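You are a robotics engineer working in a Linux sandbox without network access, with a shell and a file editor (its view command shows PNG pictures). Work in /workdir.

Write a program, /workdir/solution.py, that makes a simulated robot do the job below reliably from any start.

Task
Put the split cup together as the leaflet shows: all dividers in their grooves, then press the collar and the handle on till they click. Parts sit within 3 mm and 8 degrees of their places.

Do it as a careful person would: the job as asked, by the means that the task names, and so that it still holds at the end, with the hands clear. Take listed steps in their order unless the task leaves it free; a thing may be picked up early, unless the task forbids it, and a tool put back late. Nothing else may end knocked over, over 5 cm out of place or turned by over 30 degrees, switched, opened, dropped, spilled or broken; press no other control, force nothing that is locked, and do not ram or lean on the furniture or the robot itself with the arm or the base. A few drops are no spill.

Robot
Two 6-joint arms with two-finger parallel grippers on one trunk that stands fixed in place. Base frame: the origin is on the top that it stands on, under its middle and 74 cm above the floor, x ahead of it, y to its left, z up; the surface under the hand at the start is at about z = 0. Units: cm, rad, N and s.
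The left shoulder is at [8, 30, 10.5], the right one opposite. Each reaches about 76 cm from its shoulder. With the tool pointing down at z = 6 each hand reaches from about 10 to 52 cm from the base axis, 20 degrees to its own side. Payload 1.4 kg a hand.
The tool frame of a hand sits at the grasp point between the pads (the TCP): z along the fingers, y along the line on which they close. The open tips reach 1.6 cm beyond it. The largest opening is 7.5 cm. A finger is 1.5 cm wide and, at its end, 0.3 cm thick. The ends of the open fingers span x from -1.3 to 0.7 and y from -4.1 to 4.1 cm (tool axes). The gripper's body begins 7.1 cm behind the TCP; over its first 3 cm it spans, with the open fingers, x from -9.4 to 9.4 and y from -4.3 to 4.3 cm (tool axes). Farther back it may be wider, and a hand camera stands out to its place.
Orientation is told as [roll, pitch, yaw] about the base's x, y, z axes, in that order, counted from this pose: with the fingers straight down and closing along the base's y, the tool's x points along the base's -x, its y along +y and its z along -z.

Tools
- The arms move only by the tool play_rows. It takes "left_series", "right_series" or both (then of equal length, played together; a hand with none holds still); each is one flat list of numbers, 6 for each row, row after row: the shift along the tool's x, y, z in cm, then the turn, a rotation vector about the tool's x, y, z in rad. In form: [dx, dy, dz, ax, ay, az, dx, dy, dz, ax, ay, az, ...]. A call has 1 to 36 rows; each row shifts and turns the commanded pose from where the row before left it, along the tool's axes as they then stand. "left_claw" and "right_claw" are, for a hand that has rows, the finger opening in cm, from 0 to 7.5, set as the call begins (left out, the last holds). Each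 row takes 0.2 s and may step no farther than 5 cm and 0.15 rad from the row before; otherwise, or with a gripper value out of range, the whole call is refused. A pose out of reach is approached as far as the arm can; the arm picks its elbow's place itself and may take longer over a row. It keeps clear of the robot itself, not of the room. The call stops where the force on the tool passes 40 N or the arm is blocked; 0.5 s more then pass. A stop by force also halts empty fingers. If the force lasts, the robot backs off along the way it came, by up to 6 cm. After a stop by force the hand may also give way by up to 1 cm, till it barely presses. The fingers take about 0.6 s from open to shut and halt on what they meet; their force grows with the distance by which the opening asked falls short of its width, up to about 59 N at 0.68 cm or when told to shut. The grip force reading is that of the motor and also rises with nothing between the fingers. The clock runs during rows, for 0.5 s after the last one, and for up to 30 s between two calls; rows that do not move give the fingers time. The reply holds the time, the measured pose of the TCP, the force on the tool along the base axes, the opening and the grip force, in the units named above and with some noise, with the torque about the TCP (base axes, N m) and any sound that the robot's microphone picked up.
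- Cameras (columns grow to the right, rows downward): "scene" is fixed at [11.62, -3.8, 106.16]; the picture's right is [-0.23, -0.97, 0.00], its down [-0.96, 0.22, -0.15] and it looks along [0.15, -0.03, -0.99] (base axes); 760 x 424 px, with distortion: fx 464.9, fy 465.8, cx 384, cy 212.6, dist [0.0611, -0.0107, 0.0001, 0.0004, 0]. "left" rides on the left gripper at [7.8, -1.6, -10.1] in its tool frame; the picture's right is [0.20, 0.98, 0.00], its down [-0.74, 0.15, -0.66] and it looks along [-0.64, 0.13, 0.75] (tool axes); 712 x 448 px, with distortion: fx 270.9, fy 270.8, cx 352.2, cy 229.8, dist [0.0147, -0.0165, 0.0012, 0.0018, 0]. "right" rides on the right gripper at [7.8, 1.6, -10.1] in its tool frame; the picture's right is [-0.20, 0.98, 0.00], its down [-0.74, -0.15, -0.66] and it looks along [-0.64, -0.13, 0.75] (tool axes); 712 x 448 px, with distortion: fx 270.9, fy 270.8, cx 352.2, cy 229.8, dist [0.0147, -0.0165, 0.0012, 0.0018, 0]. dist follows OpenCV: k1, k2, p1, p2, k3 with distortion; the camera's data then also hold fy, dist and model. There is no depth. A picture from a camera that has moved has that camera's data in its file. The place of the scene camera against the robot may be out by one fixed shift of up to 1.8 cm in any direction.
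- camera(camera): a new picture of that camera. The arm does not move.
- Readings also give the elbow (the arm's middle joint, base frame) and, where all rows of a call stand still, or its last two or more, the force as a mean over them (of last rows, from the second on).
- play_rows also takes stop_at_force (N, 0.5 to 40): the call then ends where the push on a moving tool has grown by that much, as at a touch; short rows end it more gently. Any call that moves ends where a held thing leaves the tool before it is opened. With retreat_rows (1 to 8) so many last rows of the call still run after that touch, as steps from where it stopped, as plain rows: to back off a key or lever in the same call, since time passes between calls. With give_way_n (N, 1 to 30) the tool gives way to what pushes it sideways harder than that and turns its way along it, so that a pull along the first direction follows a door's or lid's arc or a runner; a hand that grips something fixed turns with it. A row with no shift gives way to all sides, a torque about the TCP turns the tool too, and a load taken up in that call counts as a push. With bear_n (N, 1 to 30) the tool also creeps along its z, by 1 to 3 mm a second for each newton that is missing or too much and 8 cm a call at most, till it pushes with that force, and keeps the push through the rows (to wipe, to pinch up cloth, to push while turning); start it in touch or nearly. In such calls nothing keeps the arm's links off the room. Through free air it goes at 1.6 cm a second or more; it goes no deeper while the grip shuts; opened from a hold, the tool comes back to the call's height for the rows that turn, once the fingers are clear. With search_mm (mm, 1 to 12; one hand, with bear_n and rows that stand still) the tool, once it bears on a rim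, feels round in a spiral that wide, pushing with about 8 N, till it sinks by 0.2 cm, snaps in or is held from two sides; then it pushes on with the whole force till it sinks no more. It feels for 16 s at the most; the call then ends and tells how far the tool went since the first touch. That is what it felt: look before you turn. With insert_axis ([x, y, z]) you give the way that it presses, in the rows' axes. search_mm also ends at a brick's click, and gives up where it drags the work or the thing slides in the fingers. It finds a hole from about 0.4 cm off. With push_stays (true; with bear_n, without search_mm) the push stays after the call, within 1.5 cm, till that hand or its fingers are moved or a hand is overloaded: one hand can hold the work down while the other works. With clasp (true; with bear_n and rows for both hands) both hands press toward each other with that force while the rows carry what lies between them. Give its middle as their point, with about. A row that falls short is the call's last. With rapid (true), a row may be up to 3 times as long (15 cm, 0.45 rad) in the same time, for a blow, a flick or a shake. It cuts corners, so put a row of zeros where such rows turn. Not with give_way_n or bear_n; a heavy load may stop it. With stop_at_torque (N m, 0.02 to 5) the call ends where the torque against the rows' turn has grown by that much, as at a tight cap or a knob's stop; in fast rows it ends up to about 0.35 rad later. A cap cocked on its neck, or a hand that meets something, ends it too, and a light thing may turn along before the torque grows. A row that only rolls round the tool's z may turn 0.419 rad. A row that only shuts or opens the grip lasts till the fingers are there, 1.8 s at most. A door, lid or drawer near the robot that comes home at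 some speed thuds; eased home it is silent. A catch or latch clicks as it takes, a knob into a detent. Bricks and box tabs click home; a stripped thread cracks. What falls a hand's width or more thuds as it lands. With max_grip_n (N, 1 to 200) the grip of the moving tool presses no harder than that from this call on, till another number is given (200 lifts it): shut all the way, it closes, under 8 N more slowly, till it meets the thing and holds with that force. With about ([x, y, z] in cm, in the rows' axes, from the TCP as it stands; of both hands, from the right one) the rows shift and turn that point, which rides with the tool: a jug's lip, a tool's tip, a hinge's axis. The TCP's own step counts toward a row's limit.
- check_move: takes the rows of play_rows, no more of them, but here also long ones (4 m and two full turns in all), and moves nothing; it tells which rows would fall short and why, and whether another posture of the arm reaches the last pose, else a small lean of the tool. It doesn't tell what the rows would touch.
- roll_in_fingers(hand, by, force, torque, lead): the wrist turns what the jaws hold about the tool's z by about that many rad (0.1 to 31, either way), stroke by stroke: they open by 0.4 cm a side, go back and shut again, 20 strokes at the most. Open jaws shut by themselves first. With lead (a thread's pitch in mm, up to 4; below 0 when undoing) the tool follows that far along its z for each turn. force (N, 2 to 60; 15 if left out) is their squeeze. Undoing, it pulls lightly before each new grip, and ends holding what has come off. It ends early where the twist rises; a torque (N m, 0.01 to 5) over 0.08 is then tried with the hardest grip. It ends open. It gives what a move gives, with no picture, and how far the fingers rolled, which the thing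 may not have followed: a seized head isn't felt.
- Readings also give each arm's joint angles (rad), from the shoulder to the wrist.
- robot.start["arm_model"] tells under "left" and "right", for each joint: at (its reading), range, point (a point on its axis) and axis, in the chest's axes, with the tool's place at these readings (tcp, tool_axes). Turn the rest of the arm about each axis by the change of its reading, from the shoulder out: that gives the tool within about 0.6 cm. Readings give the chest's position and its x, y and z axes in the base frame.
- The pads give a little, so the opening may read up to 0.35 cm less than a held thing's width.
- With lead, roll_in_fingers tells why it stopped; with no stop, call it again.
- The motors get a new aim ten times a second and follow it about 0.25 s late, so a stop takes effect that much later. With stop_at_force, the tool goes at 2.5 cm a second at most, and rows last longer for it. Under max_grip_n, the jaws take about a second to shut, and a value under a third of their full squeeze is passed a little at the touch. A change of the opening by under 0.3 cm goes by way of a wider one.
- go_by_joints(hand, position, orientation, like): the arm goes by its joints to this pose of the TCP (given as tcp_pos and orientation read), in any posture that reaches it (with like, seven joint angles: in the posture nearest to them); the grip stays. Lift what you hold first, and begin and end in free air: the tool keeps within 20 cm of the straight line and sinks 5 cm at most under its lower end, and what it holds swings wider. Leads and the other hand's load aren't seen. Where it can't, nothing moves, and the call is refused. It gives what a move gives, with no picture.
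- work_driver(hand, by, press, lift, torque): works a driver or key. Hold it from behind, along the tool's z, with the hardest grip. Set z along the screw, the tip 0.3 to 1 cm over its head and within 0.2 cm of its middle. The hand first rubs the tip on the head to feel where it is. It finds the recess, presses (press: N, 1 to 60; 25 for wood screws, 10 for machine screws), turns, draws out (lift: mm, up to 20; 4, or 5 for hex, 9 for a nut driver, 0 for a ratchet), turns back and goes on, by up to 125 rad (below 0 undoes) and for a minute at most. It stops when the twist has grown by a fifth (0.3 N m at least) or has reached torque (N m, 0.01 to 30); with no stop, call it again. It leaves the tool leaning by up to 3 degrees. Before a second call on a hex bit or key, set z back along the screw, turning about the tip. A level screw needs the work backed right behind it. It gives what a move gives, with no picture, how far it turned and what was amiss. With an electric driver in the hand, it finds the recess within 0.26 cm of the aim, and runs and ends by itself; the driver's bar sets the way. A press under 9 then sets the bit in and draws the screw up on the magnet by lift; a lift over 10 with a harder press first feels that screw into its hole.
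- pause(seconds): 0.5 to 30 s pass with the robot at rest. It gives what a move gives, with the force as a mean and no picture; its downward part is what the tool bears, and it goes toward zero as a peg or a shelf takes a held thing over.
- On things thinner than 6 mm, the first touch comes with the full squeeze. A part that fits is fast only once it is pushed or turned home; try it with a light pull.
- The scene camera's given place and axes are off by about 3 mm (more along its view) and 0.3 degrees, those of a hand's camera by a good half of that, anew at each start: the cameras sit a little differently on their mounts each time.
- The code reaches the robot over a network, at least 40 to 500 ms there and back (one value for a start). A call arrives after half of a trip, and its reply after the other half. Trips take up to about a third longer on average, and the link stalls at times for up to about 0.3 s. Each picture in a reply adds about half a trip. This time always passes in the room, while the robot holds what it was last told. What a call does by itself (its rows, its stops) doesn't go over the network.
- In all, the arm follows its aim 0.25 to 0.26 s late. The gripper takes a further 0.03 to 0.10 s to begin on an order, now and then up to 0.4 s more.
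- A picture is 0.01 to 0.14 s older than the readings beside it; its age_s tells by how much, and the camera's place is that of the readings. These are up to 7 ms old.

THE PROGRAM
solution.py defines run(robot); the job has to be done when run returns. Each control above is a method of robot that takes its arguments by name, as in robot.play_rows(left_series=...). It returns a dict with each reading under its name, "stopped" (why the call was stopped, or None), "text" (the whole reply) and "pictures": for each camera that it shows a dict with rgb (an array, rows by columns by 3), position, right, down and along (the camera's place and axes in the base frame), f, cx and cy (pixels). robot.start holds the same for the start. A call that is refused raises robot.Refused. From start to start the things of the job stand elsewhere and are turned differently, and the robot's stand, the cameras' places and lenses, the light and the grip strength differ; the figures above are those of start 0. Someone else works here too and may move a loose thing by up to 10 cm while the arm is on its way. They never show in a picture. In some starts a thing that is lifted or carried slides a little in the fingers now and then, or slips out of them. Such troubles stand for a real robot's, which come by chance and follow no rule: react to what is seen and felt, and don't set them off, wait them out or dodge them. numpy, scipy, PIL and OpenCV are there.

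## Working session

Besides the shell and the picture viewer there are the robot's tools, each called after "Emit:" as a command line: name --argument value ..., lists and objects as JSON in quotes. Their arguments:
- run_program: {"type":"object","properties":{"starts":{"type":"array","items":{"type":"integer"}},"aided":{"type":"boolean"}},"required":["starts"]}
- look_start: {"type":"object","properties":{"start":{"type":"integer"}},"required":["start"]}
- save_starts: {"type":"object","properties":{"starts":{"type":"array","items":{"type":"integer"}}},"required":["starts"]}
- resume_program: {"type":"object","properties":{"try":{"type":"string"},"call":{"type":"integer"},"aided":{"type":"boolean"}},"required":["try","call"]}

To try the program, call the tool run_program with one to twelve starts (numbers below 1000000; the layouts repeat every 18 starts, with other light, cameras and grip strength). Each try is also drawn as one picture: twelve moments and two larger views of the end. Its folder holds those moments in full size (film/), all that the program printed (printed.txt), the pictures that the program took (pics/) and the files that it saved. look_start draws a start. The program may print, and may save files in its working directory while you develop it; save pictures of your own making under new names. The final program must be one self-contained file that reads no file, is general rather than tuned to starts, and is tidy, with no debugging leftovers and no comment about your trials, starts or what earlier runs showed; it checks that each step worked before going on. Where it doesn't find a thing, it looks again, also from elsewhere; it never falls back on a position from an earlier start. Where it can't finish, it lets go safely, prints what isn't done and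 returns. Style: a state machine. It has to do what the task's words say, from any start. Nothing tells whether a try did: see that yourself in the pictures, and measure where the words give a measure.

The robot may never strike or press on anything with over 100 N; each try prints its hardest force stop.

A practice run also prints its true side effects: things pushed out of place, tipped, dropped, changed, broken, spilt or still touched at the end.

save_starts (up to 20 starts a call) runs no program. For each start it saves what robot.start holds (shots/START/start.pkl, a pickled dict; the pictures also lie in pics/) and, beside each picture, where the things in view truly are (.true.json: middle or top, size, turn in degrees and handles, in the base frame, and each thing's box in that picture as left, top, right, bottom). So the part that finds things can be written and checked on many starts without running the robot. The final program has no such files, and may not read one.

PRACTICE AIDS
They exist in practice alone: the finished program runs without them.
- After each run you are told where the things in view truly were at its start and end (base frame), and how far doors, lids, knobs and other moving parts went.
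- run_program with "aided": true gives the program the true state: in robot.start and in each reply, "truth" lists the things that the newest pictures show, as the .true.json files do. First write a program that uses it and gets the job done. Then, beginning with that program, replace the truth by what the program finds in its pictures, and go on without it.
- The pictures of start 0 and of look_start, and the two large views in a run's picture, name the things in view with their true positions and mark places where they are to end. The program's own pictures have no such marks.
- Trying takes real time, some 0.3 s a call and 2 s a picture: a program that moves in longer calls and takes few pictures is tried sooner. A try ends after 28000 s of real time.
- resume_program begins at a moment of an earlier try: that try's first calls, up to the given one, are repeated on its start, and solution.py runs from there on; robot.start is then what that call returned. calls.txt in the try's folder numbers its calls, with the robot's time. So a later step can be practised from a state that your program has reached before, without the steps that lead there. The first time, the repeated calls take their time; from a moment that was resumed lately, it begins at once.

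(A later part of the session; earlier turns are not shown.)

```bash
cd /workdir; cat src/a_math.py src/b_solid.py src/c_kit.py
```

```text
"""Assembles the split cup: dividers into their grooves, then the collar, then the handle.

The arms' readings are off by some degrees, so every fine move is steered by the hand cameras:
solid models of the parts are fitted to the edges in the pictures. Lengths are in cm, angles in rad.
"""
from dataclasses import dataclass, field, replace
from itertools import count, islice

import cv2
import numpy as np
from numpy import pi, radians
from numpy.linalg import inv, norm
from scipy.optimize import least_squares
from scipy.sparse.csgraph import dijkstra
from scipy.spatial import ConvexHull


# ---------------------------------------------------------------- rigid motions

def rot(vector):
    return cv2.Rodrigues(np.array(vector, float))[0]


def rx(angle):
    return rot([angle, 0, 0])


def ry(angle):
    return rot([0, angle, 0])


def rz(angle):
    return rot([0, 0, angle])


def rotvec(R):
    skew = np.array([R[2, 1] - R[1, 2], R[0, 2] - R[2, 0], R[1, 0] - R[0, 1]]) / 2
    sine, cosine = norm(skew), (np.trace(R) - 1) / 2
    if sine < 1e-6:
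        return skew if cosine > 0 else cv2.Rodrigues(np.array(R))[0].ravel()
    return skew / sine * np.arctan2(sine, cosine)


def pose(p=(0, 0, 0), R=np.eye(3)):
    T = np.eye(4)
    T[:3, :3], T[:3, 3] = R, p
    return T


def apply(T, points):
    return np.asarray(points, float) @ T[:3, :3].T + T[:3, 3]


def shifted(T, by):
    return pose(T[:3, 3] + by, T[:3, :3])


def nudge(T, twist):
    """T moved by a shift and a turn along its own axes."""
    return T @ pose(twist[:3], rot(twist[3:]))


def twist_between(A, B):
    D = inv(A) @ B
    return np.r_[D[:3, 3], rotvec(D[:3, :3])]


def blend(A, B, share):
    return nudge(A, twist_between(A, B) * share)


def adjoint(T):
    R, (x, y, z) = T[:3, :3], T[:3, 3]
    return np.block([[R, np.array([[0, -z, y], [z, 0, -x], [-y, x, 0]]) @ R], [np.zeros((3, 3)), R]])


def spread(shift, turn):
    """Covariance of a pose from the standard deviations along and about its axes."""
    return np.diag(np.r_[np.broadcast_to(shift, 3), np.broadcast_to(turn, 3)] ** 2)


def carry_spread(cov, source, target):
    """The covariance of the frame `source`, told in the frame `target` that is fixed to it."""
    A = adjoint(inv(target) @ source)
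    return A @ cov @ A.T


def yaw_of(T):
    return np.arctan2(T[1, 0], T[0, 0])


def unit(v):
    return v / (norm(v, axis=-1, keepdims=True) + 1e-12)


# ---------------------------------------------------------------- solids

def box(x0, x1, y0, y1, z0, z1):
    return np.array([[x, y, z] for x in (x0, x1) for y in (y0, y1) for z in (z0, z1)], float)


def prism(outline, axis, low, high):
    """A convex outline in the two other axes, drawn out along `axis`."""
    return np.vstack([np.insert(np.array(outline, float), axis, level, axis=1) for level in (low, high)])


def mirrored(piece, axis):
    return piece * np.where(np.arange(3) == axis, -1, 1)


class Solid:
    """A union of convex pieces, with points along its edges.

    `shade` names the picture channel in which the solid stands out from what lies behind it.
    With `creases`, edges between a well lit face and a shaded one count too.
    `rounding` is the radius of the real thing's edges.
    """

    def __init__(self, pieces, shade=None, creases=False, step=0.25, rounding=0.0):
        self.shade, self.rounding = shade, rounding
        self.corners = np.vstack(pieces)
        self.low, self.high = self.corners.min(0), self.corners.max(0)
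        self.middle = (self.low + self.high) / 2
        self.radius = norm(self.corners - self.middle, axis=1).max()
        hulls = [ConvexHull(piece) for piece in pieces]
        faces = [np.unique(hull.equations.round(6) + 0.0, axis=0) for hull in hulls]
        most = max(map(len, faces))
        self.planes = np.array([np.vstack([f] + [f[:1]] * (most - len(f))) for f in faces])
        self._sample_edges(hulls, step)
        self.probes = np.vstack([self.corners, self.points])
        self.probes = self.probes[np.unique((self.probes / 0.5).round(), axis=0, return_index=True)[1]]
        self.probes = np.unique(np.vstack([self.probes, self.corners]), axis=0)
        self.creases, self._lighter = creases, {}

    def _sample_edges(self, hulls, step):
        rows, first = [], 0
        for hull in hulls:
            for a, neighbours in enumerate(hull.neighbors):
                for b in neighbours[neighbours > a]:
                    na, nb = hull.equations[a, :3], hull.equations[b, :3]
                    if na @ nb < 0.999:
                        i, j = np.intersect1d(hull.simplices[a], hull.simplices[b])
                        count = max(1, round(norm(hull.points[i] - hull.points[j]) / step))
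                        rows += [(first + i, first + j, (k + 0.5) / count, *na, *nb) for k in range(count)]
            first += len(hull.points)
        rows = np.array(rows)
        start, end = self.corners[rows[:, 0].astype(int)], self.corners[rows[:, 1].astype(int)]
        points, na, nb = start + (end - start) * rows[:, 2:3], rows[:, 3:6], rows[:, 6:9]
        cosine = np.sum(na * nb, axis=1, keepdims=True)
        free = ((self.distance(points + 0.02 * unit(nb - cosine * na) - 0.002 * na) > 0)
                & (self.distance(points + 0.02 * unit(na - cosine * nb) - 0.002 * nb) > 0))
        self.points, self.tangents = points[free], unit(end - start)[free]
        self.normals = np.stack([na, nb], axis=1)[free]

    def _light(self, face, sky):
        """The share of the sky's light that falls on one of the two faces beside each edge point."""
        mine, other = self.normals[:, face], self.normals[:, 1 - face]
        spots = self.points + 0.01 * mine - 0.12 * unit(other - mine * np.sum(mine * other, axis=1)[:, None])
        return sum(np.clip(mine @ d, 0, 1) * ~self.hides(200 * d, spots) for d in sky) / norm(sky.sum(0))

    def lighter(self, up):
        """How much more light the first face beside each edge point gets than the second."""
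        key = tuple(np.round(1.3 * up))
        if key not in self._lighter:
            sky = np.array([rz(k * pi / 6) @ ry(slant) @ [0, 0, 1] for k in range(12) for slant in (0.4, 0.9, 1.3)])
            sky = sky @ (rz(np.arctan2(key[1], key[0])) @ ry(np.arccos(key[2] / norm(key)))).T
            self._lighter[key] = self._light(0, sky) - self._light(1, sky) if self.creases else np.zeros(len(self.points))
        return self._lighter[key]

    def rounded(self, index, facing):
        """These edge points, moved to where the rounded edge faces that way."""
        a, b = np.moveaxis(self.normals[index], 1, 0)
        return self.points[index] + self.rounding * (facing - (a + b) / (1 + np.sum(a * b, axis=1, keepdims=True)))

    def distance(self, points):
        """A lower bound of each point's distance to the solid; negative inside."""
        levels = points @ self.planes[..., :3].reshape(-1, 3).T + self.planes[..., 3].ravel()
        return levels.reshape(len(points), *self.planes.shape[:2]).max(2).min(1)

    def hides(self, eye, points, grow=0.0):
        """Which of the points the solid hides from the eye (all in the solid's frame)."""
        rays = points - eye
        nearest = np.clip(rays @ (self.middle - eye) / np.sum(rays ** 2, axis=1), 0, 1)
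        close = norm(eye + rays * nearest[:, None] - self.middle, axis=1) < self.radius + grow + 0.1
        hidden = np.zeros(len(points), bool)
        if close.any():
            level = self.planes[..., :3] @ eye + self.planes[..., 3] - grow
            rate = (rays[close] @ self.planes[..., :3].reshape(-1, 3).T).reshape(-1, *level.shape)
            at = -level / np.where(np.abs(rate) < 1e-9, 1e-9, rate)
            enter = np.where(rate <= -1e-9, at, 0).max(2)
            leave = np.where(rate > -1e-9, at, 1).min(2)
            hidden[close] = (np.minimum(leave, 1) - enter > 1e-4).any(1)
        return hidden


def gap(bodies, others, enough=3.0):
    """The least distance between two lists of (solid, pose), or `enough` if it is more."""
    least = enough
    for a, A in bodies:
        for b, B in others:
            if norm(apply(A, a.middle) - apply(B, b.middle)) - a.radius - b.radius < least:
                for probe, solid, T in ((a, b, inv(B) @ A), (b, a, inv(A) @ B)):
                    points = apply(T, probe.probes)
                    points = points[np.all((points > solid.low - least) & (points < solid.high + least), axis=1)]
                    if len(points):
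                        least = min(least, solid.distance(points).min())
                        if least < -0.35:
                            return least
    return least


def clear_of(points, others, margin):
    """Which rows of a table of points keep the margin from all the (solid, pose)."""
    clear = np.ones(len(points), bool)
    for solid, T in others:
        local = apply(inv(T), points)
        near = np.all((local > solid.low - margin) & (local < solid.high + margin), axis=2) & clear[:, None]
        if near.any():
            near[near] = solid.distance(local[near]) < margin
            clear &= ~near.any(1)
    return clear
# ---------------------------------------------------------------- the kit
# The cup's frame: origin under its middle, x toward the lug. The board's frame is that of the nest.

HERE = np.eye(4)
BOARD_TOP = 1.8
GROOVE_PITCH = 1.675


def walls(a, b, thickness, corner, height):
    cut, x, y = 0.293 * corner, a - thickness, b - thickness
    end = prism([(x, -y), (a - cut, cut - b), (a, corner - b), (a, b - corner), (a - cut, b - cut), (x, y)], 2, 0, height)
    side = prism([(-x, y), (cut - a, b - cut), (corner - a, b), (a - corner, b), (a - cut, b - cut), (x, y)], 2, 0, height)
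    return [end, mirrored(end, 0), side, mirrored(side, 1)]


def cup_pieces():
    pieces = walls(4.3, 4.5, 0.31, 0.45, 7.0) + [box(-3.99, 3.99, -4.19, 4.19, 0, 0.4)]
    for k in range(-2, 3):
        a, b = (k - 0.5) * GROOVE_PITCH + 0.183, (k + 0.5) * GROOVE_PITCH - 0.183
        rib = prism([(a, 0.4), (b, 0.4), (b, 6.45), (b - 0.05, 6.55), (a + 0.05, 6.55), (a, 6.45)], 0, 3.6, 3.99)
        pieces += [rib, mirrored(rib, 0)]
    cheek = box(5.0, 6.0, 0.5, 0.89, 2.18, 5.0)
    return pieces + [box(4.3, 5.0, -0.89, 0.89, 2.18, 5.0), box(6.0, 6.39, -0.89, 0.89, 2.18, 5.0), cheek, mirrored(cheek, 1)]


def divider_pieces(height):
    """Origin in the middle of the lower edge, x along it."""
    body = [(3.62, 0), (3.92, 0.3), (3.92, 6.3), (3.82, 6.4)]
    tab = [(1.56, 6.4), (1.56, height - 0.25), (1.31, height)]
    return [prism(half + [(-x, z) for x, z in half], 1, -0.14, 0.14) for half in (body, tab)]


def collar_pieces():
    """Origin in the middle of the skirt's lower rim, the spout toward -x."""
    sided = [box(-4.36, 4.36, 4.0, 4.55, 1.0, 1.4),
             prism([(-7.25, 1.39), (-4.42, 4.36), (-4.28, 4.22), (-7.11, 1.25)], 2, 1.4, 1.68),
             prism([(-4.42, 4.36), (-3.55, 4.64), (-3.55, 4.44), (-4.28, 4.22)], 2, 1.4, 1.68)]
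    spout = prism([(-4.56, 4.26), (-7.31, 1.31), (-7.31, -1.31), (-4.56, -4.26)], 2, 1.22, 1.4)
    ends = [box(3.51, 4.36, -4.0, 4.0, 1.0, 1.4), box(-4.36, -3.47, -4.0, 4.0, 1.0, 1.4), spout]
    return walls(4.66, 4.85, 0.3, 0.7, 1.4) + ends + sided + [mirrored(piece, 1) for piece in sided]


def handle_pieces():
    """Origin at the root of the peg, which points along -z; x toward the bar."""
    return [box(-0.52, 4.43, -0.77, 0.77, 0, 1.02), box(3.15, 4.43, -0.73, 0.73, -4.47, 0),
            box(-0.45, 0.45, -0.45, 0.45, -2.37, 0)]


@dataclass
class Grip:
    """The tool's pose in a part's frame, the width it grips and the opening it comes with."""
    tool: np.ndarray
    width: float
    opening: float
    cost: float
    number: int = field(default_factory=count().__next__)


def pinches(point, closing, approach, depth, width, opening, tilts=(0, 15, 30, -15), best=0, cost=0.0):
    """Grips about one point, with the camera on either side. The fingertips pass the point by `depth`.

    A positive tilt (degrees) lowers the camera's side of the hand.
    """
    grips = []
    for y in (np.array(closing), -np.array(closing)):
        for tilt in tilts:
            t = radians(tilt)
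            R = np.c_[np.cross(y, approach), y, approach] @ ry(-t)
            tip = np.array(point) + R[:, 2] * (depth - 0.65 * abs(np.sin(t))) / np.cos(t)
            grips.append(Grip(pose(tip - R @ [0.25, 0, 1.6], R), width, opening, cost + abs(tilt - best) / 60))
    return grips


@dataclass
class Kind:
    """A sort of part.

    `rests` are the ways it can lie (the first `usual` of them when laid out by hand),
    `seating` the grips that can put it in and `carrying` the others.
    Its `lead` point meets the cup `entry` above the seat, and must then be aligned within `tolerance`
    (a twist); `wiggle` is how much it may be swung along x and y to find its way in.
    `pressing` are the ways to press it till it clicks. `twin` is a turn that leaves it looking the same.
    `depth_doubt` is the share by which one picture may misjudge its distance.
    """
    solid: Solid
    rests: list
    seating: list = field(default_factory=list)
    carrying: list = field(default_factory=list)
    pressing: list = field(default_factory=list)
    lead: tuple = (0, 0, 0)
    entry: float = 0.0
    tolerance: tuple = ()
    wiggle: tuple = ()
    twin: np.ndarray = None
    usual: int = 1
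    depth_doubt: float = 0.004

    def resting(self, R, x, y, level):
        """The pose, turned by R, with its middle over (x, y) and its lowest point at this level."""
        corners = self.solid.corners @ R.T
        return pose(np.r_[[x, y] - (R @ self.solid.middle)[:2], level - corners[:, 2].min()], R)


X, Y, Z = np.eye(3)


def divider_kind(height, shade):
    seating = [grip for z in (8.0, 9.0) if z < height - 0.5
               for grip in pinches((0, 0, z), Y, -Z, 0.9, 0.28, 2.6, (15, 20, 25, 30, 35, 40, 45), best=30)]
    carrying = [grip for side in (Y, -Y) for x in (2.8, -2.8) for grip in pinches((x, 0, 3.2), Z, side, 0.1, 6.4, 7.5)]
    carrying += [grip for side in (Y, -Y) for grip in pinches((0, 0, 7.4), X, side, 0.1, 3.12, 5.0, cost=0.3)]
    carrying += [grip for side in (X, -X) for grip in pinches(3.1 * side + 3.2 * Z, Y, -side, 0.7, 0.28, 2.6)]
    carrying += pinches((0, 0, 0.8), Y, Z, 0.7, 0.28, 2.6)
    return Kind(Solid(divider_pieces(height), shade), [rx(pi / 2), rx(0)], seating, carrying, entry=6.15,
                tolerance=(0.12, 0.06, 0.15, 0.025, 0.025, 0.015), wiggle=(0.0, 0.5), twin=pose(R=rz(pi)))


def collar_kind():
    tilts = (0, 10, 20, 30, -10)
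    seating = [grip for y in (4.4, -4.4) for x in (0, 1.5, -1.5)
               for grip in pinches((x, y, 1.0), Y, -Z, 0.65, 0.87, 2.4, tilts, best=15, cost=abs(x) / 6)]
    carrying = pinches((4.05, 0, 1.0), X, -Z, 0.7, 1.16, 2.8, tilts)
    carrying += [grip for y in (4.7, -4.7) for grip in pinches((0, y, 0.4), Y, Z, 0.55, 0.3, 2.4)]
    pressing = pinches((0, 0, 1.4), X, -Z, -0.1, 7.5, 7.5, (0, 10, 20, 30, -10, -20))
    return Kind(Solid(collar_pieces(), "dark", True), [rx(0), rx(pi) @ ry(-0.03)], seating, carrying, pressing,
                entry=1.0, tolerance=(0.08, 0.08, 0.15, 0.02, 0.02, 0.015), wiggle=(0.4, 0.4))


def handle_kind():
    seating = pinches((2.0, 0, 0.5), Y, -Z, 0.7, 1.6, 3.4, (0, 10, 20, 30, 40), best=20)
    carrying, tilts = [], (0, 10, 20, 30, -10, -20, -30)
    for side in (Y, -Y):
        carrying += pinches((3.79, 0, -3.45), X, side, 0.55, 1.28, 3.0, tilts)
        carrying += pinches((1.95, 0, 0.3), X, side, 0.55, 4.96, 7.0, cost=0.2)
        carrying += pinches((0, 0, -0.67), Z, side, 0.55, 3.42, 5.4, cost=0.4)
        carrying += pinches((3.79, 0, -1.72), Z, side, 0.55, 5.5, 7.3, cost=0.4)
    pressing = [grip for closing in (X, Y) for grip in pinches((0.3, 0, 1.02), closing, -Z, -0.1, 0, 0, tilts)]
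    rests = [rx(pi / 2), rx(-pi / 2), ry(-0.54), rx(pi), ry(pi / 2)]
    return Kind(Solid(handle_pieces(), "dark", True, 0.2), rests, seating, carrying, pressing, lead=(0, 0, -2.37),
                entry=2.2, tolerance=(0.07, 0.07, 0.15, 0.03, 0.03, 0.03), wiggle=(0.4, 0.4), usual=3, depth_doubt=0.03)


CUP = Kind(Solid(cup_pieces(), "light", True), [rx(0)])
TALL, SHORT = divider_kind(10.8, "teal"), divider_kind(9.0, "pink")
COLLAR, HANDLE = collar_kind(), handle_kind()

# In the leaflet's order: name, kind, seat in the cup, and the holder on the board that it may stand in.
STEPS = [
    ("first tall divider", TALL, pose((0, 0.5 * GROOVE_PITCH, 0.4)), pose((-14, -3, 0))),
    ("second tall divider", TALL, pose((0, -0.5 * GROOVE_PITCH, 0.4)), pose((-26, 4, 0))),
    ("first short divider", SHORT, pose((0, 1.5 * GROOVE_PITCH, 0.4)), pose((-14, 4, 0))),
    ("second short divider", SHORT, pose((0, -1.5 * GROOVE_PITCH, 0.4)), pose((-26, -3, 0))),
    ("collar", COLLAR, pose((0, 0, 6.0)), None),
    ("handle", HANDLE, pose((5.5, 0, 5.2)), None),
]
HOLDERS = [holder for *_, holder in STEPS if holder is not None]

NEST = Solid(walls(5.2, 5.4, 0.8, 0.1, 0.8), step=0.6)
HOLDER = Solid([box(-2.9, 2.9, 0.2, 1.0, 0, 1.5), box(-2.9, 2.9, -1.0, -0.2, 0, 1.5)], step=0.6)
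FITTINGS = [(NEST, HERE), (Solid([box(-1.1, 1.1, -1.1, 1.1, 0, 5.0)], step=0.6), pose((16, 11.5, 0)))]
FITTINGS += [(HOLDER, holder) for holder in HOLDERS]
BOARD = Solid([box(-36, 36, -10, 22, -BOARD_TOP, 0)], step=200)
TABLE = Solid([box(-5, 90, -90, 90, -5, 0)], step=200)
UNSURVEYED = Solid([box(16, 90, -55, 55, 0, 14), box(52, 90, -40, 30, 14, 28)], step=200)
LEAFLET = Solid([prism([(23.5, -2), (36.5, 25), (45, 25), (45, -2)], 0, -27, 27)], step=3)
POLE = Solid([box(-3, 8.5, -6, 6, 0, 11), box(-20, 7, -6, 6, 11, 60)], step=3)
```

```bash
cd /workdir; cat src/d_view.py src/e_arm.py
```

```text
# ---------------------------------------------------------------- pictures

DICE = np.random.default_rng(1)


@dataclass
class Fit:
    pose: np.ndarray
    cov: np.ndarray
    share: float
    count: int
    misfit: float = 0.0

    @property
    def merit(self):
        """The share of the model's edges that were found, less for few edges and for straying from the prior."""
        return self.share * self.count / (self.count + 8) - 0.006 * max(0.0, self.misfit - 12)


class View:
    """One picture, taken by `eye`. Poses are given in the camera's frame; `frame` is the camera's pose as read."""

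    EDGE = 0.012

    def __init__(self, picture, eye):
        self.rgb, self.eye = picture["rgb"], eye
        self.size = np.array(self.rgb.shape[1::-1])
        u, _, v = np.linalg.svd(np.c_[picture["right"], picture["down"], picture["along"]])
        self.frame = pose(picture["position"], u @ v)
        self.focal = np.array([picture["f"], picture.get("fy", picture["f"])])
        self.centre = np.array([picture["cx"], picture["cy"]])
        self.dist = np.array(picture.get("dist", np.zeros(5)), float)
        r, g, b = np.moveaxis(self.rgb.astype(np.float32), 2, 0)
        grey = 0.3 * r + 0.5 * g + 0.2 * b
        self.level = cv2.GaussianBlur(grey, (0, 0), 2.5) + 0.15 * float(np.median(grey))
        self.channels = {"light": grey, "dark": -np.maximum.reduce([r, g, b]), "teal": (g + b) / 2 - r, "pink": (r + b) / 2 - g}
        self.blockers = []
        self._responses = {}

    def project(self, points):
        x, y = np.moveaxis(points[..., :2] / np.maximum(points[..., 2:], 1e-3), -1, 0)
        k1, k2, p1, p2, k3 = self.dist
        r2 = np.minimum(x * x + y * y, 3.0)
        gain = 1 + r2 * (k1 + r2 * (k2 + r2 * k3))
        u = x * gain + 2 * p1 * x * y + p2 * (r2 + 2 * x * x)
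        v = y * gain + p1 * (r2 + 2 * y * y) + 2 * p2 * x * y
        return np.stack([u, v], axis=-1) * self.focal + self.centre

    def rays(self, pixels):
        K = np.array([[self.focal[0], 0, self.centre[0]], [0, self.focal[1], self.centre[1]], [0, 0, 1]])
        flat = cv2.undistortPoints(np.array(pixels, float).reshape(-1, 1, 2), K, self.dist)[:, 0]
        return np.c_[flat, np.ones(len(flat))]

    def open_to_view(self, points, others=(), border=3):
        """Which points lie in the picture and are not behind the hand or the other solids."""
        pixels = self.project(points)
        seen = (points[:, 2] > 1) & np.all((pixels > border) & (pixels < self.size - 1 - border), axis=1)
        for solid, T, grow in [*self.blockers, *others]:
            back = inv(T)
            seen[seen] = ~solid.hides(back[:3, 3], apply(back, points[seen]), grow)
        return seen

    def edges(self, solid, T, others=(), stride=1):
        """The solid's visible edge points, their pixels, and normals toward the falling channel."""
        eye, lighter = inv(T)[:3, 3], solid.lighter(self.frame[2, :3] @ T[:3, :3])
        facing = np.einsum("nkj,nj->nk", solid.normals, unit(eye - solid.points))
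        outline = (facing[:, 0] > 0) != (facing[:, 1] > 0)
        crease = (facing.min(1) > 0) & (np.abs(lighter) > 0.12)
        index = np.flatnonzero(outline | crease)[::stride]
        index = index[self.open_to_view(apply(T, solid.points[index]), others)]
        outward = unit(solid.normals[index].sum(1))
        beside = solid.points[index] + 0.01 * outward
        depth = np.where(outline[index, None] & (solid.shade != "light"), 3.0, 1.0)
        index = index[~solid.hides(eye, eye + (beside - eye) * depth)]
        tangents, outward = solid.tangents[index], unit(solid.normals[index].sum(1))
        grazing = np.cross(tangents, unit(eye - solid.points[index]))
        facing = unit(grazing) * np.sign(np.sum(grazing * outward, axis=1, keepdims=True))
        points = solid.rounded(index, np.where(outline[index, None], facing, outward))
        side = np.where((lighter[index, None] > 0) == (solid.shade == "light"), solid.normals[index, 1], solid.normals[index, 0])
        away = np.where(outline[index, None], outward, side)
        pixels = self.project(apply(T, points))
        across = unit(self.project(apply(T, points + 0.01 * tangents)) - pixels)[:, ::-1] * [1, -1]
        sign = np.sum((self.project(apply(T, points + 0.01 * away)) - pixels) * across, axis=1)
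        kept = 1.15 * norm(grazing, axis=1) > 0.2 + 0.8 * (0.618 * index % 1)
        return points[kept], pixels[kept], (across * np.sign(sign)[:, None])[kept]

    def group_edges(self, members, T, others=(), stride=1):
        for k, (solid, place) in enumerate(members):
            if solid.shade:
                rest = [(s, T @ p, 0.0) for s, p in members[:k] + members[k + 1:]]
                points, pixels, across = self.edges(solid, T @ place, [*others, *rest], stride)
                if len(points):
                    yield solid, place, points, pixels, across

    def measure(self, shade, pixels, across, reach):
        """Offset and strength of the best edge within `reach` pixels along each normal."""
        offsets = np.arange(-reach - 1.5, reach + 1.6, 0.5)
        sideways = across[:, ::-1] * [1, -1]
        grid = pixels[:, None] + offsets[:, None] * across[:, None]
        profile = sum(cv2.remap(self.channels[shade], (grid + s * sideways[:, None]).astype(np.float32), None,
                                cv2.INTER_CUBIC, borderMode=cv2.BORDER_REPLICATE) for s in (-1, 0, 1)) / 3
        fall = (profile[:, :-4] + profile[:, 1:-3] - profile[:, 3:-1] - profile[:, 4:]) / 3
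        level = cv2.remap(self.level, grid[:, 3:-3].astype(np.float32), None, cv2.INTER_LINEAR,
                          borderMode=cv2.BORDER_REPLICATE)
        before, at, after = fall[:, :-2], fall[:, 1:-1], fall[:, 2:]
        contrast = np.where((at >= before) & (at > after), at / level, 0)
        merit = np.minimum(contrast, 0.15) * np.exp(-0.5 * (offsets[3:-3] / (0.8 * reach)) ** 2)
        best = np.arange(len(pixels)), merit.argmax(1)
        curve = np.minimum(before[best] - 2 * at[best] + after[best], -1e-6)
        fine = np.clip(0.5 * (before[best] - after[best]) / curve, -0.5, 0.5)
        return offsets[3:-3][best[1]] + 0.5 * fine, contrast[best]

    def _linearise(self, members, T, others, reach):
        rows = []
        for solid, place, points, pixels, across in self.group_edges(members, T, others):
            offset, strength = self.measure(solid.shade, pixels, across, reach)
            rows.append(np.c_[apply(place, points), across, pixels + across * offset[:, None], strength])
        return np.vstack(rows) if rows else np.zeros((0, 8))

    def fit(self, members, prior, cov, start=None, others=(), reaches=(6, 4, 2.5, 1.5)):
        """Fits a rigid group of (solid, place) to the picture, weighed against the prior pose."""
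        T, weight = prior if start is None else start, inv(cov)
        result = Fit(T, cov, 0.0, 0)
        for reach in reaches:
            rows = self._linearise(members, T, others, reach)
            if len(rows) < 8:
                return Fit(T, cov, 0.0, len(rows))
            points, across, target, strength = rows[:, :3], rows[:, 3:5], rows[:, 5:7], rows[:, 7]
            trust = np.clip((strength - self.EDGE) / 0.06, 0, 1)
            for width in reach * np.array([0.8, 0.55, 0.4, 0.3]):
                seen = apply(T, points)
                error = np.sum((target - self.project(seen)) * across, axis=1)
                pull = np.c_[across * self.focal, -np.sum(across * self.focal * seen[:, :2], axis=1) / seen[:, 2]]
                pull = pull / seen[:, 2:] @ T[:3, :3]
                jacobian = np.c_[pull, np.cross(points, pull)]
                w = trust / (1 + (error / width) ** 2) ** 2 / (1.0 + 0.3 * reach) ** 2
                normal = jacobian.T @ (jacobian * w[:, None]) + weight
                away = twist_between(prior, T)
                T = nudge(T, np.linalg.solve(normal, jacobian.T @ (w * error) - weight @ away))
            hit = np.clip((strength - self.EDGE) / 0.02, 0, 1) * np.exp(-0.5 * (error / 0.9) ** 2)
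            result = Fit(T, inv(normal), float(hit.mean()), len(rows), float(away @ weight @ away))
        return result

    def has_shade(self, solid, T, others):
        """Whether the picture has more of the solid's shade within its edges than it has on the whole."""
        _, pixels, across = self.edges(solid, T, others)
        u, v = np.round(pixels - 2 * across).astype(int).T
        channel, margin = self.channels[solid.shade], 0.2 * (solid.shade in ("teal", "pink"))
        return len(u) > 0 and np.median(channel[v, u] - margin * self.level[v, u]) > np.median(channel)

    def _response(self, shade, scale):
        """How well each place of the reduced picture suits an edge, for 16 directions."""
        if (shade, scale) not in self._responses:
            smooth = cv2.GaussianBlur(self.channels[shade], (0, 0), 0.8)
            gx, gy = (cv2.Sobel(smooth, cv2.CV_32F, *d) / (8 * self.level) for d in ((1, 0), (0, 1)))
            size = np.hypot(gx, gy) + 1e-6
            maps = []
            for angle in np.arange(16) * pi / 8:
                agree = np.clip(-(gx * np.cos(angle) + gy * np.sin(angle)) / size, 0, 1) ** 6
                wide = cv2.dilate((agree * np.clip((size - self.EDGE) / 0.05, 0, 1)).astype(np.float32),
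                                  np.ones((scale + 1, scale + 1)))
                maps.append(cv2.GaussianBlur(wide, (0, 0), 0.6 * scale)[::scale, ::scale])
            self._responses[shade, scale] = np.pad(np.array(maps), ((0, 0), (64, 64), (64, 64)))
        return self._responses[shade, scale]

    def slide(self, members, T, reach, others=(), scale=2, stride=3):
        """Slides the group's outline over the picture; gives the best score and the pose turned there."""
        half = min(int(reach / scale), 63)
        total, count, middle = 0.0, 0, []
        for solid, _, _, pixels, across in self.group_edges(members, T, others, stride):
            windows = np.lib.stride_tricks.sliding_window_view(
                self._response(solid.shade, scale), (2 * half + 1, 2 * half + 1), axis=(1, 2))
            u, v = (np.round(pixels / scale).astype(int) + 64 - half).T
            direction = np.round(np.arctan2(across[:, 1], across[:, 0]) * 8 / pi).astype(int) % 16
            total = total + windows[direction, v, u].sum(0)
            count += len(pixels)
            middle += list(pixels)
        if count < 8:
            return 0.0, T
        v, u = np.unravel_index(np.argmax(total), total.shape)
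        middle = np.mean(middle, axis=0)
        a, b = unit(self.rays([middle, middle + scale * np.array([u - half, v - half])]))
        return total[v, u] / (count + 8), pose(R=rot(np.cross(a, b))) @ T

    def locate(self, members, prior, cov, others=()):
        """Like `fit`, but first searches as widely as the prior is unsure."""
        corners = np.vstack([apply(place, box(*np.c_[solid.low, solid.high].ravel())) for solid, place in members])
        draws = [nudge(prior, twist) for twist in DICE.multivariate_normal(np.zeros(6), cov, 24)]
        moves = np.array([self.project(apply(T, corners)) for T in draws]) - self.project(apply(prior, corners))
        blur = np.median(norm(moves, axis=2))
        warp = np.median(norm(moves - np.median(moves, axis=1, keepdims=True), axis=2))
        best = self.fit(members, prior, cov, others=others, reaches=(6, 4, 2.5, 1.5)[int(blur < 1.5):])
        if blur > 2.5:
            tries = [prior] + draws[:int(max(0, 5 * warp - 5))]
            slid = sorted((self.slide(members, T, 3 * blur + 6, others) for T in tries), key=lambda s: -s[0])
            fits = [self.fit(members, prior, cov, T, others, (6, 5, 4, 2.5, 1.5)) for _, T in slid[:3]]
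            best = max([best] + fits, key=lambda fit: fit.merit)
        return best

    def blobs(self, shade, grid, size, others, count):
        """The points of a regular grid around which the picture has most of this shade, at this size in cells."""
        points = grid.reshape(-1, 3)
        seen = self.open_to_view(points, others).reshape(grid.shape[:2]).astype(np.float32)
        values = cv2.remap(cv2.blur(self.channels[shade], (3, 3)), self.project(grid).astype(np.float32), None, cv2.INTER_LINEAR)
        near, far = (cv2.GaussianBlur(values * seen, (0, 0), s) / (cv2.GaussianBlur(seen, (0, 0), s) + 1e-3)
                     for s in (size, 2.2 * size))
        contrast = (near - far) * cv2.GaussianBlur(seen, (0, 0), size)
        peaks = np.flatnonzero((contrast >= cv2.dilate(contrast, np.ones((9, 9)))) & (contrast > 0.5))
        return points[peaks[np.argsort(-contrast.ravel()[peaks])[:count]]]


# ---------------------------------------------------------------- the arms' geometry

DOWN = np.diag([-1.0, 1.0, -1.0])
JOINT_LOW = np.array([-2.2, -1.536, -1.28, -3.107, -1.536, -2.059])
JOINT_HIGH = np.array([2.2, 2.059, 1.483, -0.035, 1.536, 2.059])
JOINT_ROOM = 0.07
LOW_WEIGHT = np.array([1, 1, 0.2, 1, 1, 1])  # a nearly straight elbow has little reach left
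JOINT_REACH = np.array([45, 45, 40, 25, 20, 10])  # how far each joint sweeps the hand, per rad
JOINT_AXES = np.array([Z, Y, Y, Y, X, Z])
LINKS = np.array([(0, 0, 0), (2, 0, 0), (0, 0, 26.4), (24.5, 0, 6), (0, 0, -7.4), (0, 0, 0)])
FLANGE = pose((-4.4, 0, -16.63), DOWN)

FINGER_SECTIONS = [box(-0.4, 0.9, 0, 0.25, 1.55, 1.6), box(-3.3, 0.9, 0, 0.75, -1.35, -1.3),
                   box(-6.8, 0.9, 0, 2.3, -5.05, -5.0), box(-9.4, 0.9, 0, 2.3, -7.0, -6.95)]
FINGER_PIECES = [np.vstack(pair) for pair in zip(FINGER_SECTIONS, FINGER_SECTIONS[1:])]
FINGERS = [Solid(FINGER_PIECES, step=0.6), Solid([mirrored(piece, 1) for piece in FINGER_PIECES], step=0.6)]
PALM = Solid([box(-9.4, 1.2, -5, 5, -10, -6.2), box(-7.6, -1.2, -3.2, 3.2, -19, -10)], step=1.0)
CAMERA_BODY = Solid([box(5.8, 9.8, -2, 2, -12.5, -8.6), box(-1.2, 7, -1, 1, -13.5, -11)], step=1.0)
LIMBS = {1: Solid([box(-3.8, 3.8, -4, 4, -5, 29)], step=3),
         2: Solid([box(-3.5, 6, -4, 4, -3, 9.5), box(6, 27.5, -3.2, 3.2, 3, 9)], step=2),
         3: Solid([box(-3.5, 3.5, -3.5, 3.5, -10.5, 3)], step=2)}


def tool_axes(heading, tilt, roll=0.0):
    """The fingers lean by `tilt` from straight down toward `heading`."""
    return rz(heading) @ ry(-tilt) @ rz(roll) @ DOWN


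def link_frames(shoulder, q):
    """The frame after each joint and, last, the tool's."""
    frames = [pose(shoulder)]
    for link, axis, angle in zip(LINKS, JOINT_AXES, q):
        frames.append(frames[-1] @ pose(link, rot(axis * angle)))
    return frames[1:] + [frames[-1] @ FLANGE]


def joints_for(shoulder, T):
    """Joint angles for one tool pose or a stack of them; the elbow is straight for what is too far."""
    wrist = T[..., :3, 3] - 4.4 * T[..., :3, 0] - 16.63 * T[..., :3, 2] - shoulder
    pan = np.arctan2(wrist[..., 1], wrist[..., 0])
    M = T[..., :3, :3] @ DOWN
    c, s = np.cos(pan)[..., None], np.sin(pan)[..., None]
    ahead, aside = c * M[..., 0, :] + s * M[..., 1, :], c * M[..., 1, :] - s * M[..., 0, :]
    pitch = np.arctan2(ahead[..., 2], M[..., 2, 2])
    r = np.hypot(wrist[..., 0], wrist[..., 1]) - 2 + 7.4 * np.sin(pitch)
    h = wrist[..., 2] + 7.4 * np.cos(pitch)
    upper, fore, span = 26.4, np.hypot(24.5, 6), np.hypot(r, h)
    span = np.clip(span, 3, upper + fore - 1e-3)
    lift = np.arctan2(r, h) - np.arccos((upper ** 2 + span ** 2 - fore ** 2) / (2 * upper * span))
    bend = pi - np.arccos((upper ** 2 + fore ** 2 - span ** 2) / (2 * upper * fore)) - np.arctan2(24.5, 6)
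    return np.stack([pan, lift, bend, pitch - lift - bend, -np.arcsin(np.clip(aside[..., 2], -1, 1)),
                     np.arctan2(aside[..., 0], aside[..., 1])], axis=-1)


def joint_room(q):
    """How far the joints are from their nearest limit."""
    return np.minimum((q - JOINT_LOW) * LOW_WEIGHT, JOINT_HIGH - q).min(-1)


def within_limits(q, room):
    return np.clip(q, JOINT_LOW + room / LOW_WEIGHT, JOINT_HIGH - room)


def gravity_loads(frames):
    """The torque, in N m, that the arm's weight puts on each joint."""
    weights = [(1, (0, 0, 13), 13.7), (2, (12, 0, 5), 8.8), (2, (24.5, 0, 6), 4.9), (6, (-4, 0, -14), 12.8)]
    loads = np.zeros(6)
    for link, centre, weight in weights:
        for j in range(1, min(link, 4) + 1):
            lever, axis = apply(frames[link], centre) - frames[j][:3, 3], frames[j][:3, :3] @ JOINT_AXES[j]
            loads[j] += weight * (lever[0] * axis[1] - lever[1] * axis[0]) / 100
    return loads


# ---------------------------------------------------------------- estimation

class Guess:
    """A pose together with its dependence on the belief's unknowns (as twists along its own axes)."""

    def __init__(self, T, jacobian):
        self.pose, self.jacobian = T, jacobian

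    def __matmul__(self, other):
        return Guess(self.pose @ other.pose, adjoint(inv(other.pose)) @ self.jacobian + other.jacobian)

    def inverse(self):
        return Guess(inv(self.pose), -adjoint(self.pose) @ self.jacobian)


class Belief:
    """A Kalman filter over the arms' errors and the things' poses, in slots of six numbers."""

    SIZE = 108

    def __init__(self):
        self.mean, self.cov, self.used = np.zeros(self.SIZE), np.zeros((self.SIZE, self.SIZE)), 0

    def new_slot(self, deviations):
        slot = slice(self.used, self.used + 6)
        self.used += 6
        self.reset(slot, np.diag(np.square(np.broadcast_to(deviations, 6))))
        return slot

    def reset(self, slot, cov):
        self.mean[slot] = self.cov[slot] = self.cov[:, slot] = 0
        self.cov[slot, slot] = cov

    def save(self):
        return self.mean.copy(), self.cov.copy()

    def restore(self, saved):
        self.mean[:], self.cov[:] = saved

    def fade(self, slot, keep, added):
        self.mean[slot] *= keep
        self.cov[slot] *= keep
        self.cov[:, slot] *= keep
        self.cov[slot, slot] += added

    def guess(self, anchor, slot):
        return Guess(nudge(anchor, self.mean[slot]), np.eye(self.SIZE)[slot])

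    def spread_of(self, guess):
        return guess.jacobian @ self.cov @ guess.jacobian.T

    def absorb(self, guess, prior_cov, fit):
        """Takes in a fit that was made with this guess and covariance as its prior."""
        gain = self.cov @ guess.jacobian.T @ inv(prior_cov)
        self.mean += gain @ twist_between(guess.pose, fit.pose)
        self.cov -= gain @ (prior_cov - fit.cov) @ gain.T
        self.cov = (self.cov + self.cov.T) / 2


class Thing:
    """Something with a pose relative to its parent: the board, the cup, a hand or (None) the base."""

    def __init__(self, belief, name, kind=None, seat=None, holder=None):
        self.belief, self.name, self.kind, self.seat, self.holder = belief, name, kind, seat, holder
        self.slot = belief.new_slot(1.0)
        self.parent = self.anchor = self.last_seen = None

    def put(self, parent, local, cov):
        self.parent, self.anchor = parent, local
        self.belief.reset(self.slot, cov)

    def forget(self):
        if self.known:
            self.last_seen = self.pose
        self.parent = self.anchor = None

    def loosen(self, cov):
        self.belief.fade(self.slot, 1.0, cov)

    @property
    def known(self):
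        return self.anchor is not None

    @property
    def local(self):
        return nudge(self.anchor, self.belief.mean[self.slot])

    def guess(self):
        own = self.belief.guess(self.anchor, self.slot)
        return self.parent.guess() @ own if self.parent else own

    @property
    def pose(self):
        return self.parent.pose @ self.local if self.parent else self.local


# ---------------------------------------------------------------- one arm

class Arm:
    """Joint angles and poses are true ones, as far as known, unless they are called `read` or `aim`."""

    DRIFT = 0.008

    def __init__(self, robot, side, belief):
        self.robot, self.name, self.belief = robot, side, belief
        self.shoulder = np.array([6, 30 if side == "left" else -30, 10.5])
        self.offsets, self.sag = belief.new_slot(0.04), belief.new_slot([0, 0.004, 0.006, 0.015, 0.015, 0])
        self.drift = belief.new_slot(self.DRIFT)
        self.mount_slot = belief.new_slot([0.18] * 3 + [0.005] * 3)
        self.reply, self.load, self.grip, self.clicks = robot.start, None, None, 0
        self.opening = self.reply[side + "_opening"]
        self.aim = self._read_pose()
        self.read = joints_for(self.shoulder, self.aim)
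        self.mount = self.mean_mount = inv(self.aim) @ View(robot.start["pictures"][side], self).frame
        self.pictures = 0

    def _read_pose(self):
        roll, pitch, yaw = self.reply[self.name + "_orientation"]
        return pose(self.reply[self.name + "_tcp_pos"], rz(yaw) @ ry(pitch) @ rx(roll) @ DOWN)

    def _note(self, T):
        """Takes a new reading; what was learnt about the place just left fades with the way gone."""
        q = joints_for(self.shoulder, T)
        way = np.abs(q - self.read)
        keep = np.exp(-norm(way) / 1.5)
        play = 0.0015 ** 2 * np.minimum(way / 0.02, 1)
        self.belief.fade(self.drift, keep, np.diag((1 - keep ** 2) * self.DRIFT ** 2 + play))
        self.read = q

    def _error_map(self, q):
        rows = np.zeros((6, Belief.SIZE))
        rows[:, self.offsets] = rows[:, self.drift] = np.eye(6)
        rows[:, self.sag] = np.diag(gravity_loads(link_frames(self.shoulder, q)) - [0, 6, 4, 0, 0, 0])
        return rows

    def error(self, q):
        return self._error_map(q) @ self.belief.mean

    @property
    def joints(self):
        return self.read + self.error(self.read)

    def tool_at(self, q):
        return link_frames(self.shoulder, q)[-1]

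    @property
    def pose(self):
        return self.tool_at(self.joints)

    def guess(self):
        *frames, tool = link_frames(self.shoulder, self.joints)
        columns = [adjoint(inv(tool) @ frame)[:, 3:] @ axis for frame, axis in zip(frames, JOINT_AXES)]
        return Guess(tool, np.array(columns).T @ self._error_map(self.read))

    def camera(self):
        return self.guess() @ self.belief.guess(self.mount, self.mount_slot)

    def room(self, T):
        """The joints' room to their limits at one tool pose or a stack of them."""
        return joint_room(joints_for(self.shoulder, T) - self.belief.mean[self.offsets])

    def hand(self, T, opening):
        return [(FINGERS[0], T @ pose((0, opening / 2, 0))), (FINGERS[1], T @ pose((0, -opening / 2, 0))),
                (PALM, T), (CAMERA_BODY, T @ pose((0, self.mount[1, 3], 0)))]

    def bodies(self, q=None, opening=None):
        """The hand, the wrist, the forearm and the upper arm."""
        frames = link_frames(self.shoulder, self.joints if q is None else q)
        hand = self.hand(frames[-1], self.opening if opening is None else opening)
        return hand + [(LIMBS[k], frames[k]) for k in (3, 2, 1)]

    def _listen(self, reply):
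        heard = [line for line in reply["text"].splitlines() if line.startswith("heard")]
        self.clicks += any("snap" in line or "click" in line for line in heard)
        return reply

    def picture(self):
        view = View(self._listen(self.robot.camera(camera=self.name))["pictures"][self.name], self)
        self.pictures += 1
        self.mean_mount = blend(self.mean_mount, inv(self.tool_at(self.read)) @ view.frame, 1 / self.pictures)
        self._note(view.frame @ inv(self.mean_mount))
        hand = self.hand(inv(nudge(self.mount, self.belief.mean[self.mount_slot])), self.opening)
        view.blockers = [(solid, T, 0.3) for solid, T in hand[:3]]
        return view

    def _reachable(self, aim):
        q = joints_for(self.shoulder, aim)
        return aim if joint_room(q) > 0.015 else self.tool_at(within_limits(q, 0.015))

    def _play(self, aims, claw=None):
        """Plays read poses as rows. Gives False if the arm was stopped or fell short."""
        options = {} if claw is None else {self.name + "_claw": float(claw)}
        for first in range(0, len(aims), 36):
            chunk = aims[first:first + 36]
            rows = [twist_between(a, b) for a, b in zip([self.aim] + chunk, chunk)]
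            self.reply = self._listen(self.robot.play_rows(**{self.name + "_series": np.ravel(rows).tolist()}, **options))
            self.aim, self.opening = chunk[-1], self.reply[self.name + "_opening"]
            self._note(self._read_pose())
            DBG_reply(self)  #DBG
            if self.reply["stopped"] or "out of reach" in self.reply["text"]:
                self.aim = self._read_pose()
                return False
        return True

    def _to_aim(self, q):
        return self.tool_at(within_limits(q - self.error(q), 0.02))

    def _rows(self, corners, step):
        """Fills in aims between read poses, evenly in the joints."""
        aims = []
        for A, B in zip(corners, corners[1:]):
            a, b = joints_for(self.shoulder, A), joints_for(self.shoulder, B)
            count = 1
            while True:
                leg = [self.tool_at(a + (b - a) * k / count) for k in range(count + 1)]
                strides = np.array([twist_between(u, v) for u, v in zip(leg, leg[1:])])
                worst = max(norm(strides[:, :3], axis=1).max() / step, norm(strides[:, 3:], axis=1).max() / 0.13)
                if worst <= 1:
                    break
                count = int(count * worst) + 1
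            aims += leg[1:] + [B]
        return aims

    def travel(self, stops, claw=None, step=3.5):
        """Goes through free air by these joint angles. The servo's present lag is carried along."""
        self.aim = self.tool_at(self.read)
        corners = [self._reachable(self.aim)] + [self._to_aim(q) for q in stops]
        return self._play(corners[:1] + self._rows(corners, step), claw)

    def go(self, T, step=1.5):
        """A short, straight move of the tool through free air."""
        start = self.pose
        count = int(norm(T[:3, 3] - start[:3, 3]) / step) + 1
        stops = [joints_for(self.shoulder, blend(start, T, (k + 1) / count)) for k in range(count)]
        self.aim = self.tool_at(self.read)
        aims = [self._to_aim(q) for q in stops]
        return self._play(self._fill(aims + aims[-1:]))

    def _fill(self, aims):
        filled, aims = [], [self._reachable(aim) for aim in [self.aim] + aims]
        for a, b in zip(aims, aims[1:]):
            twist = twist_between(a, b)
            count = int(max(norm(twist[:3]) / 3, norm(twist[3:]) / 0.1)) + 1
            filled += [blend(a, b, (k + 1) / count) for k in range(count)]
        return filled if aims[0] is self.aim else aims[:1] + filled

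    def steer(self, twists):
        """Moves the aim on from where it is, also in touch: each twist, in the tool's axes, counts from here."""
        return self._play(self._fill([nudge(self.aim, twist) for twist in twists]))

    def set_fingers(self, opening):
        return self._play(self._fill([self.aim] * 4), opening)

    def grips(self, grip):
        """Whether the shut fingers stand as far apart as that grip's width."""
        return max(0.09, grip.width - 0.6) < self.opening < grip.width + 0.4

    @property
    def lag(self):
        """How far the aim lies beyond the reading, in the base's axes."""
        return self.aim[:3, 3] - self.tool_at(self.read)[:3, 3]
```

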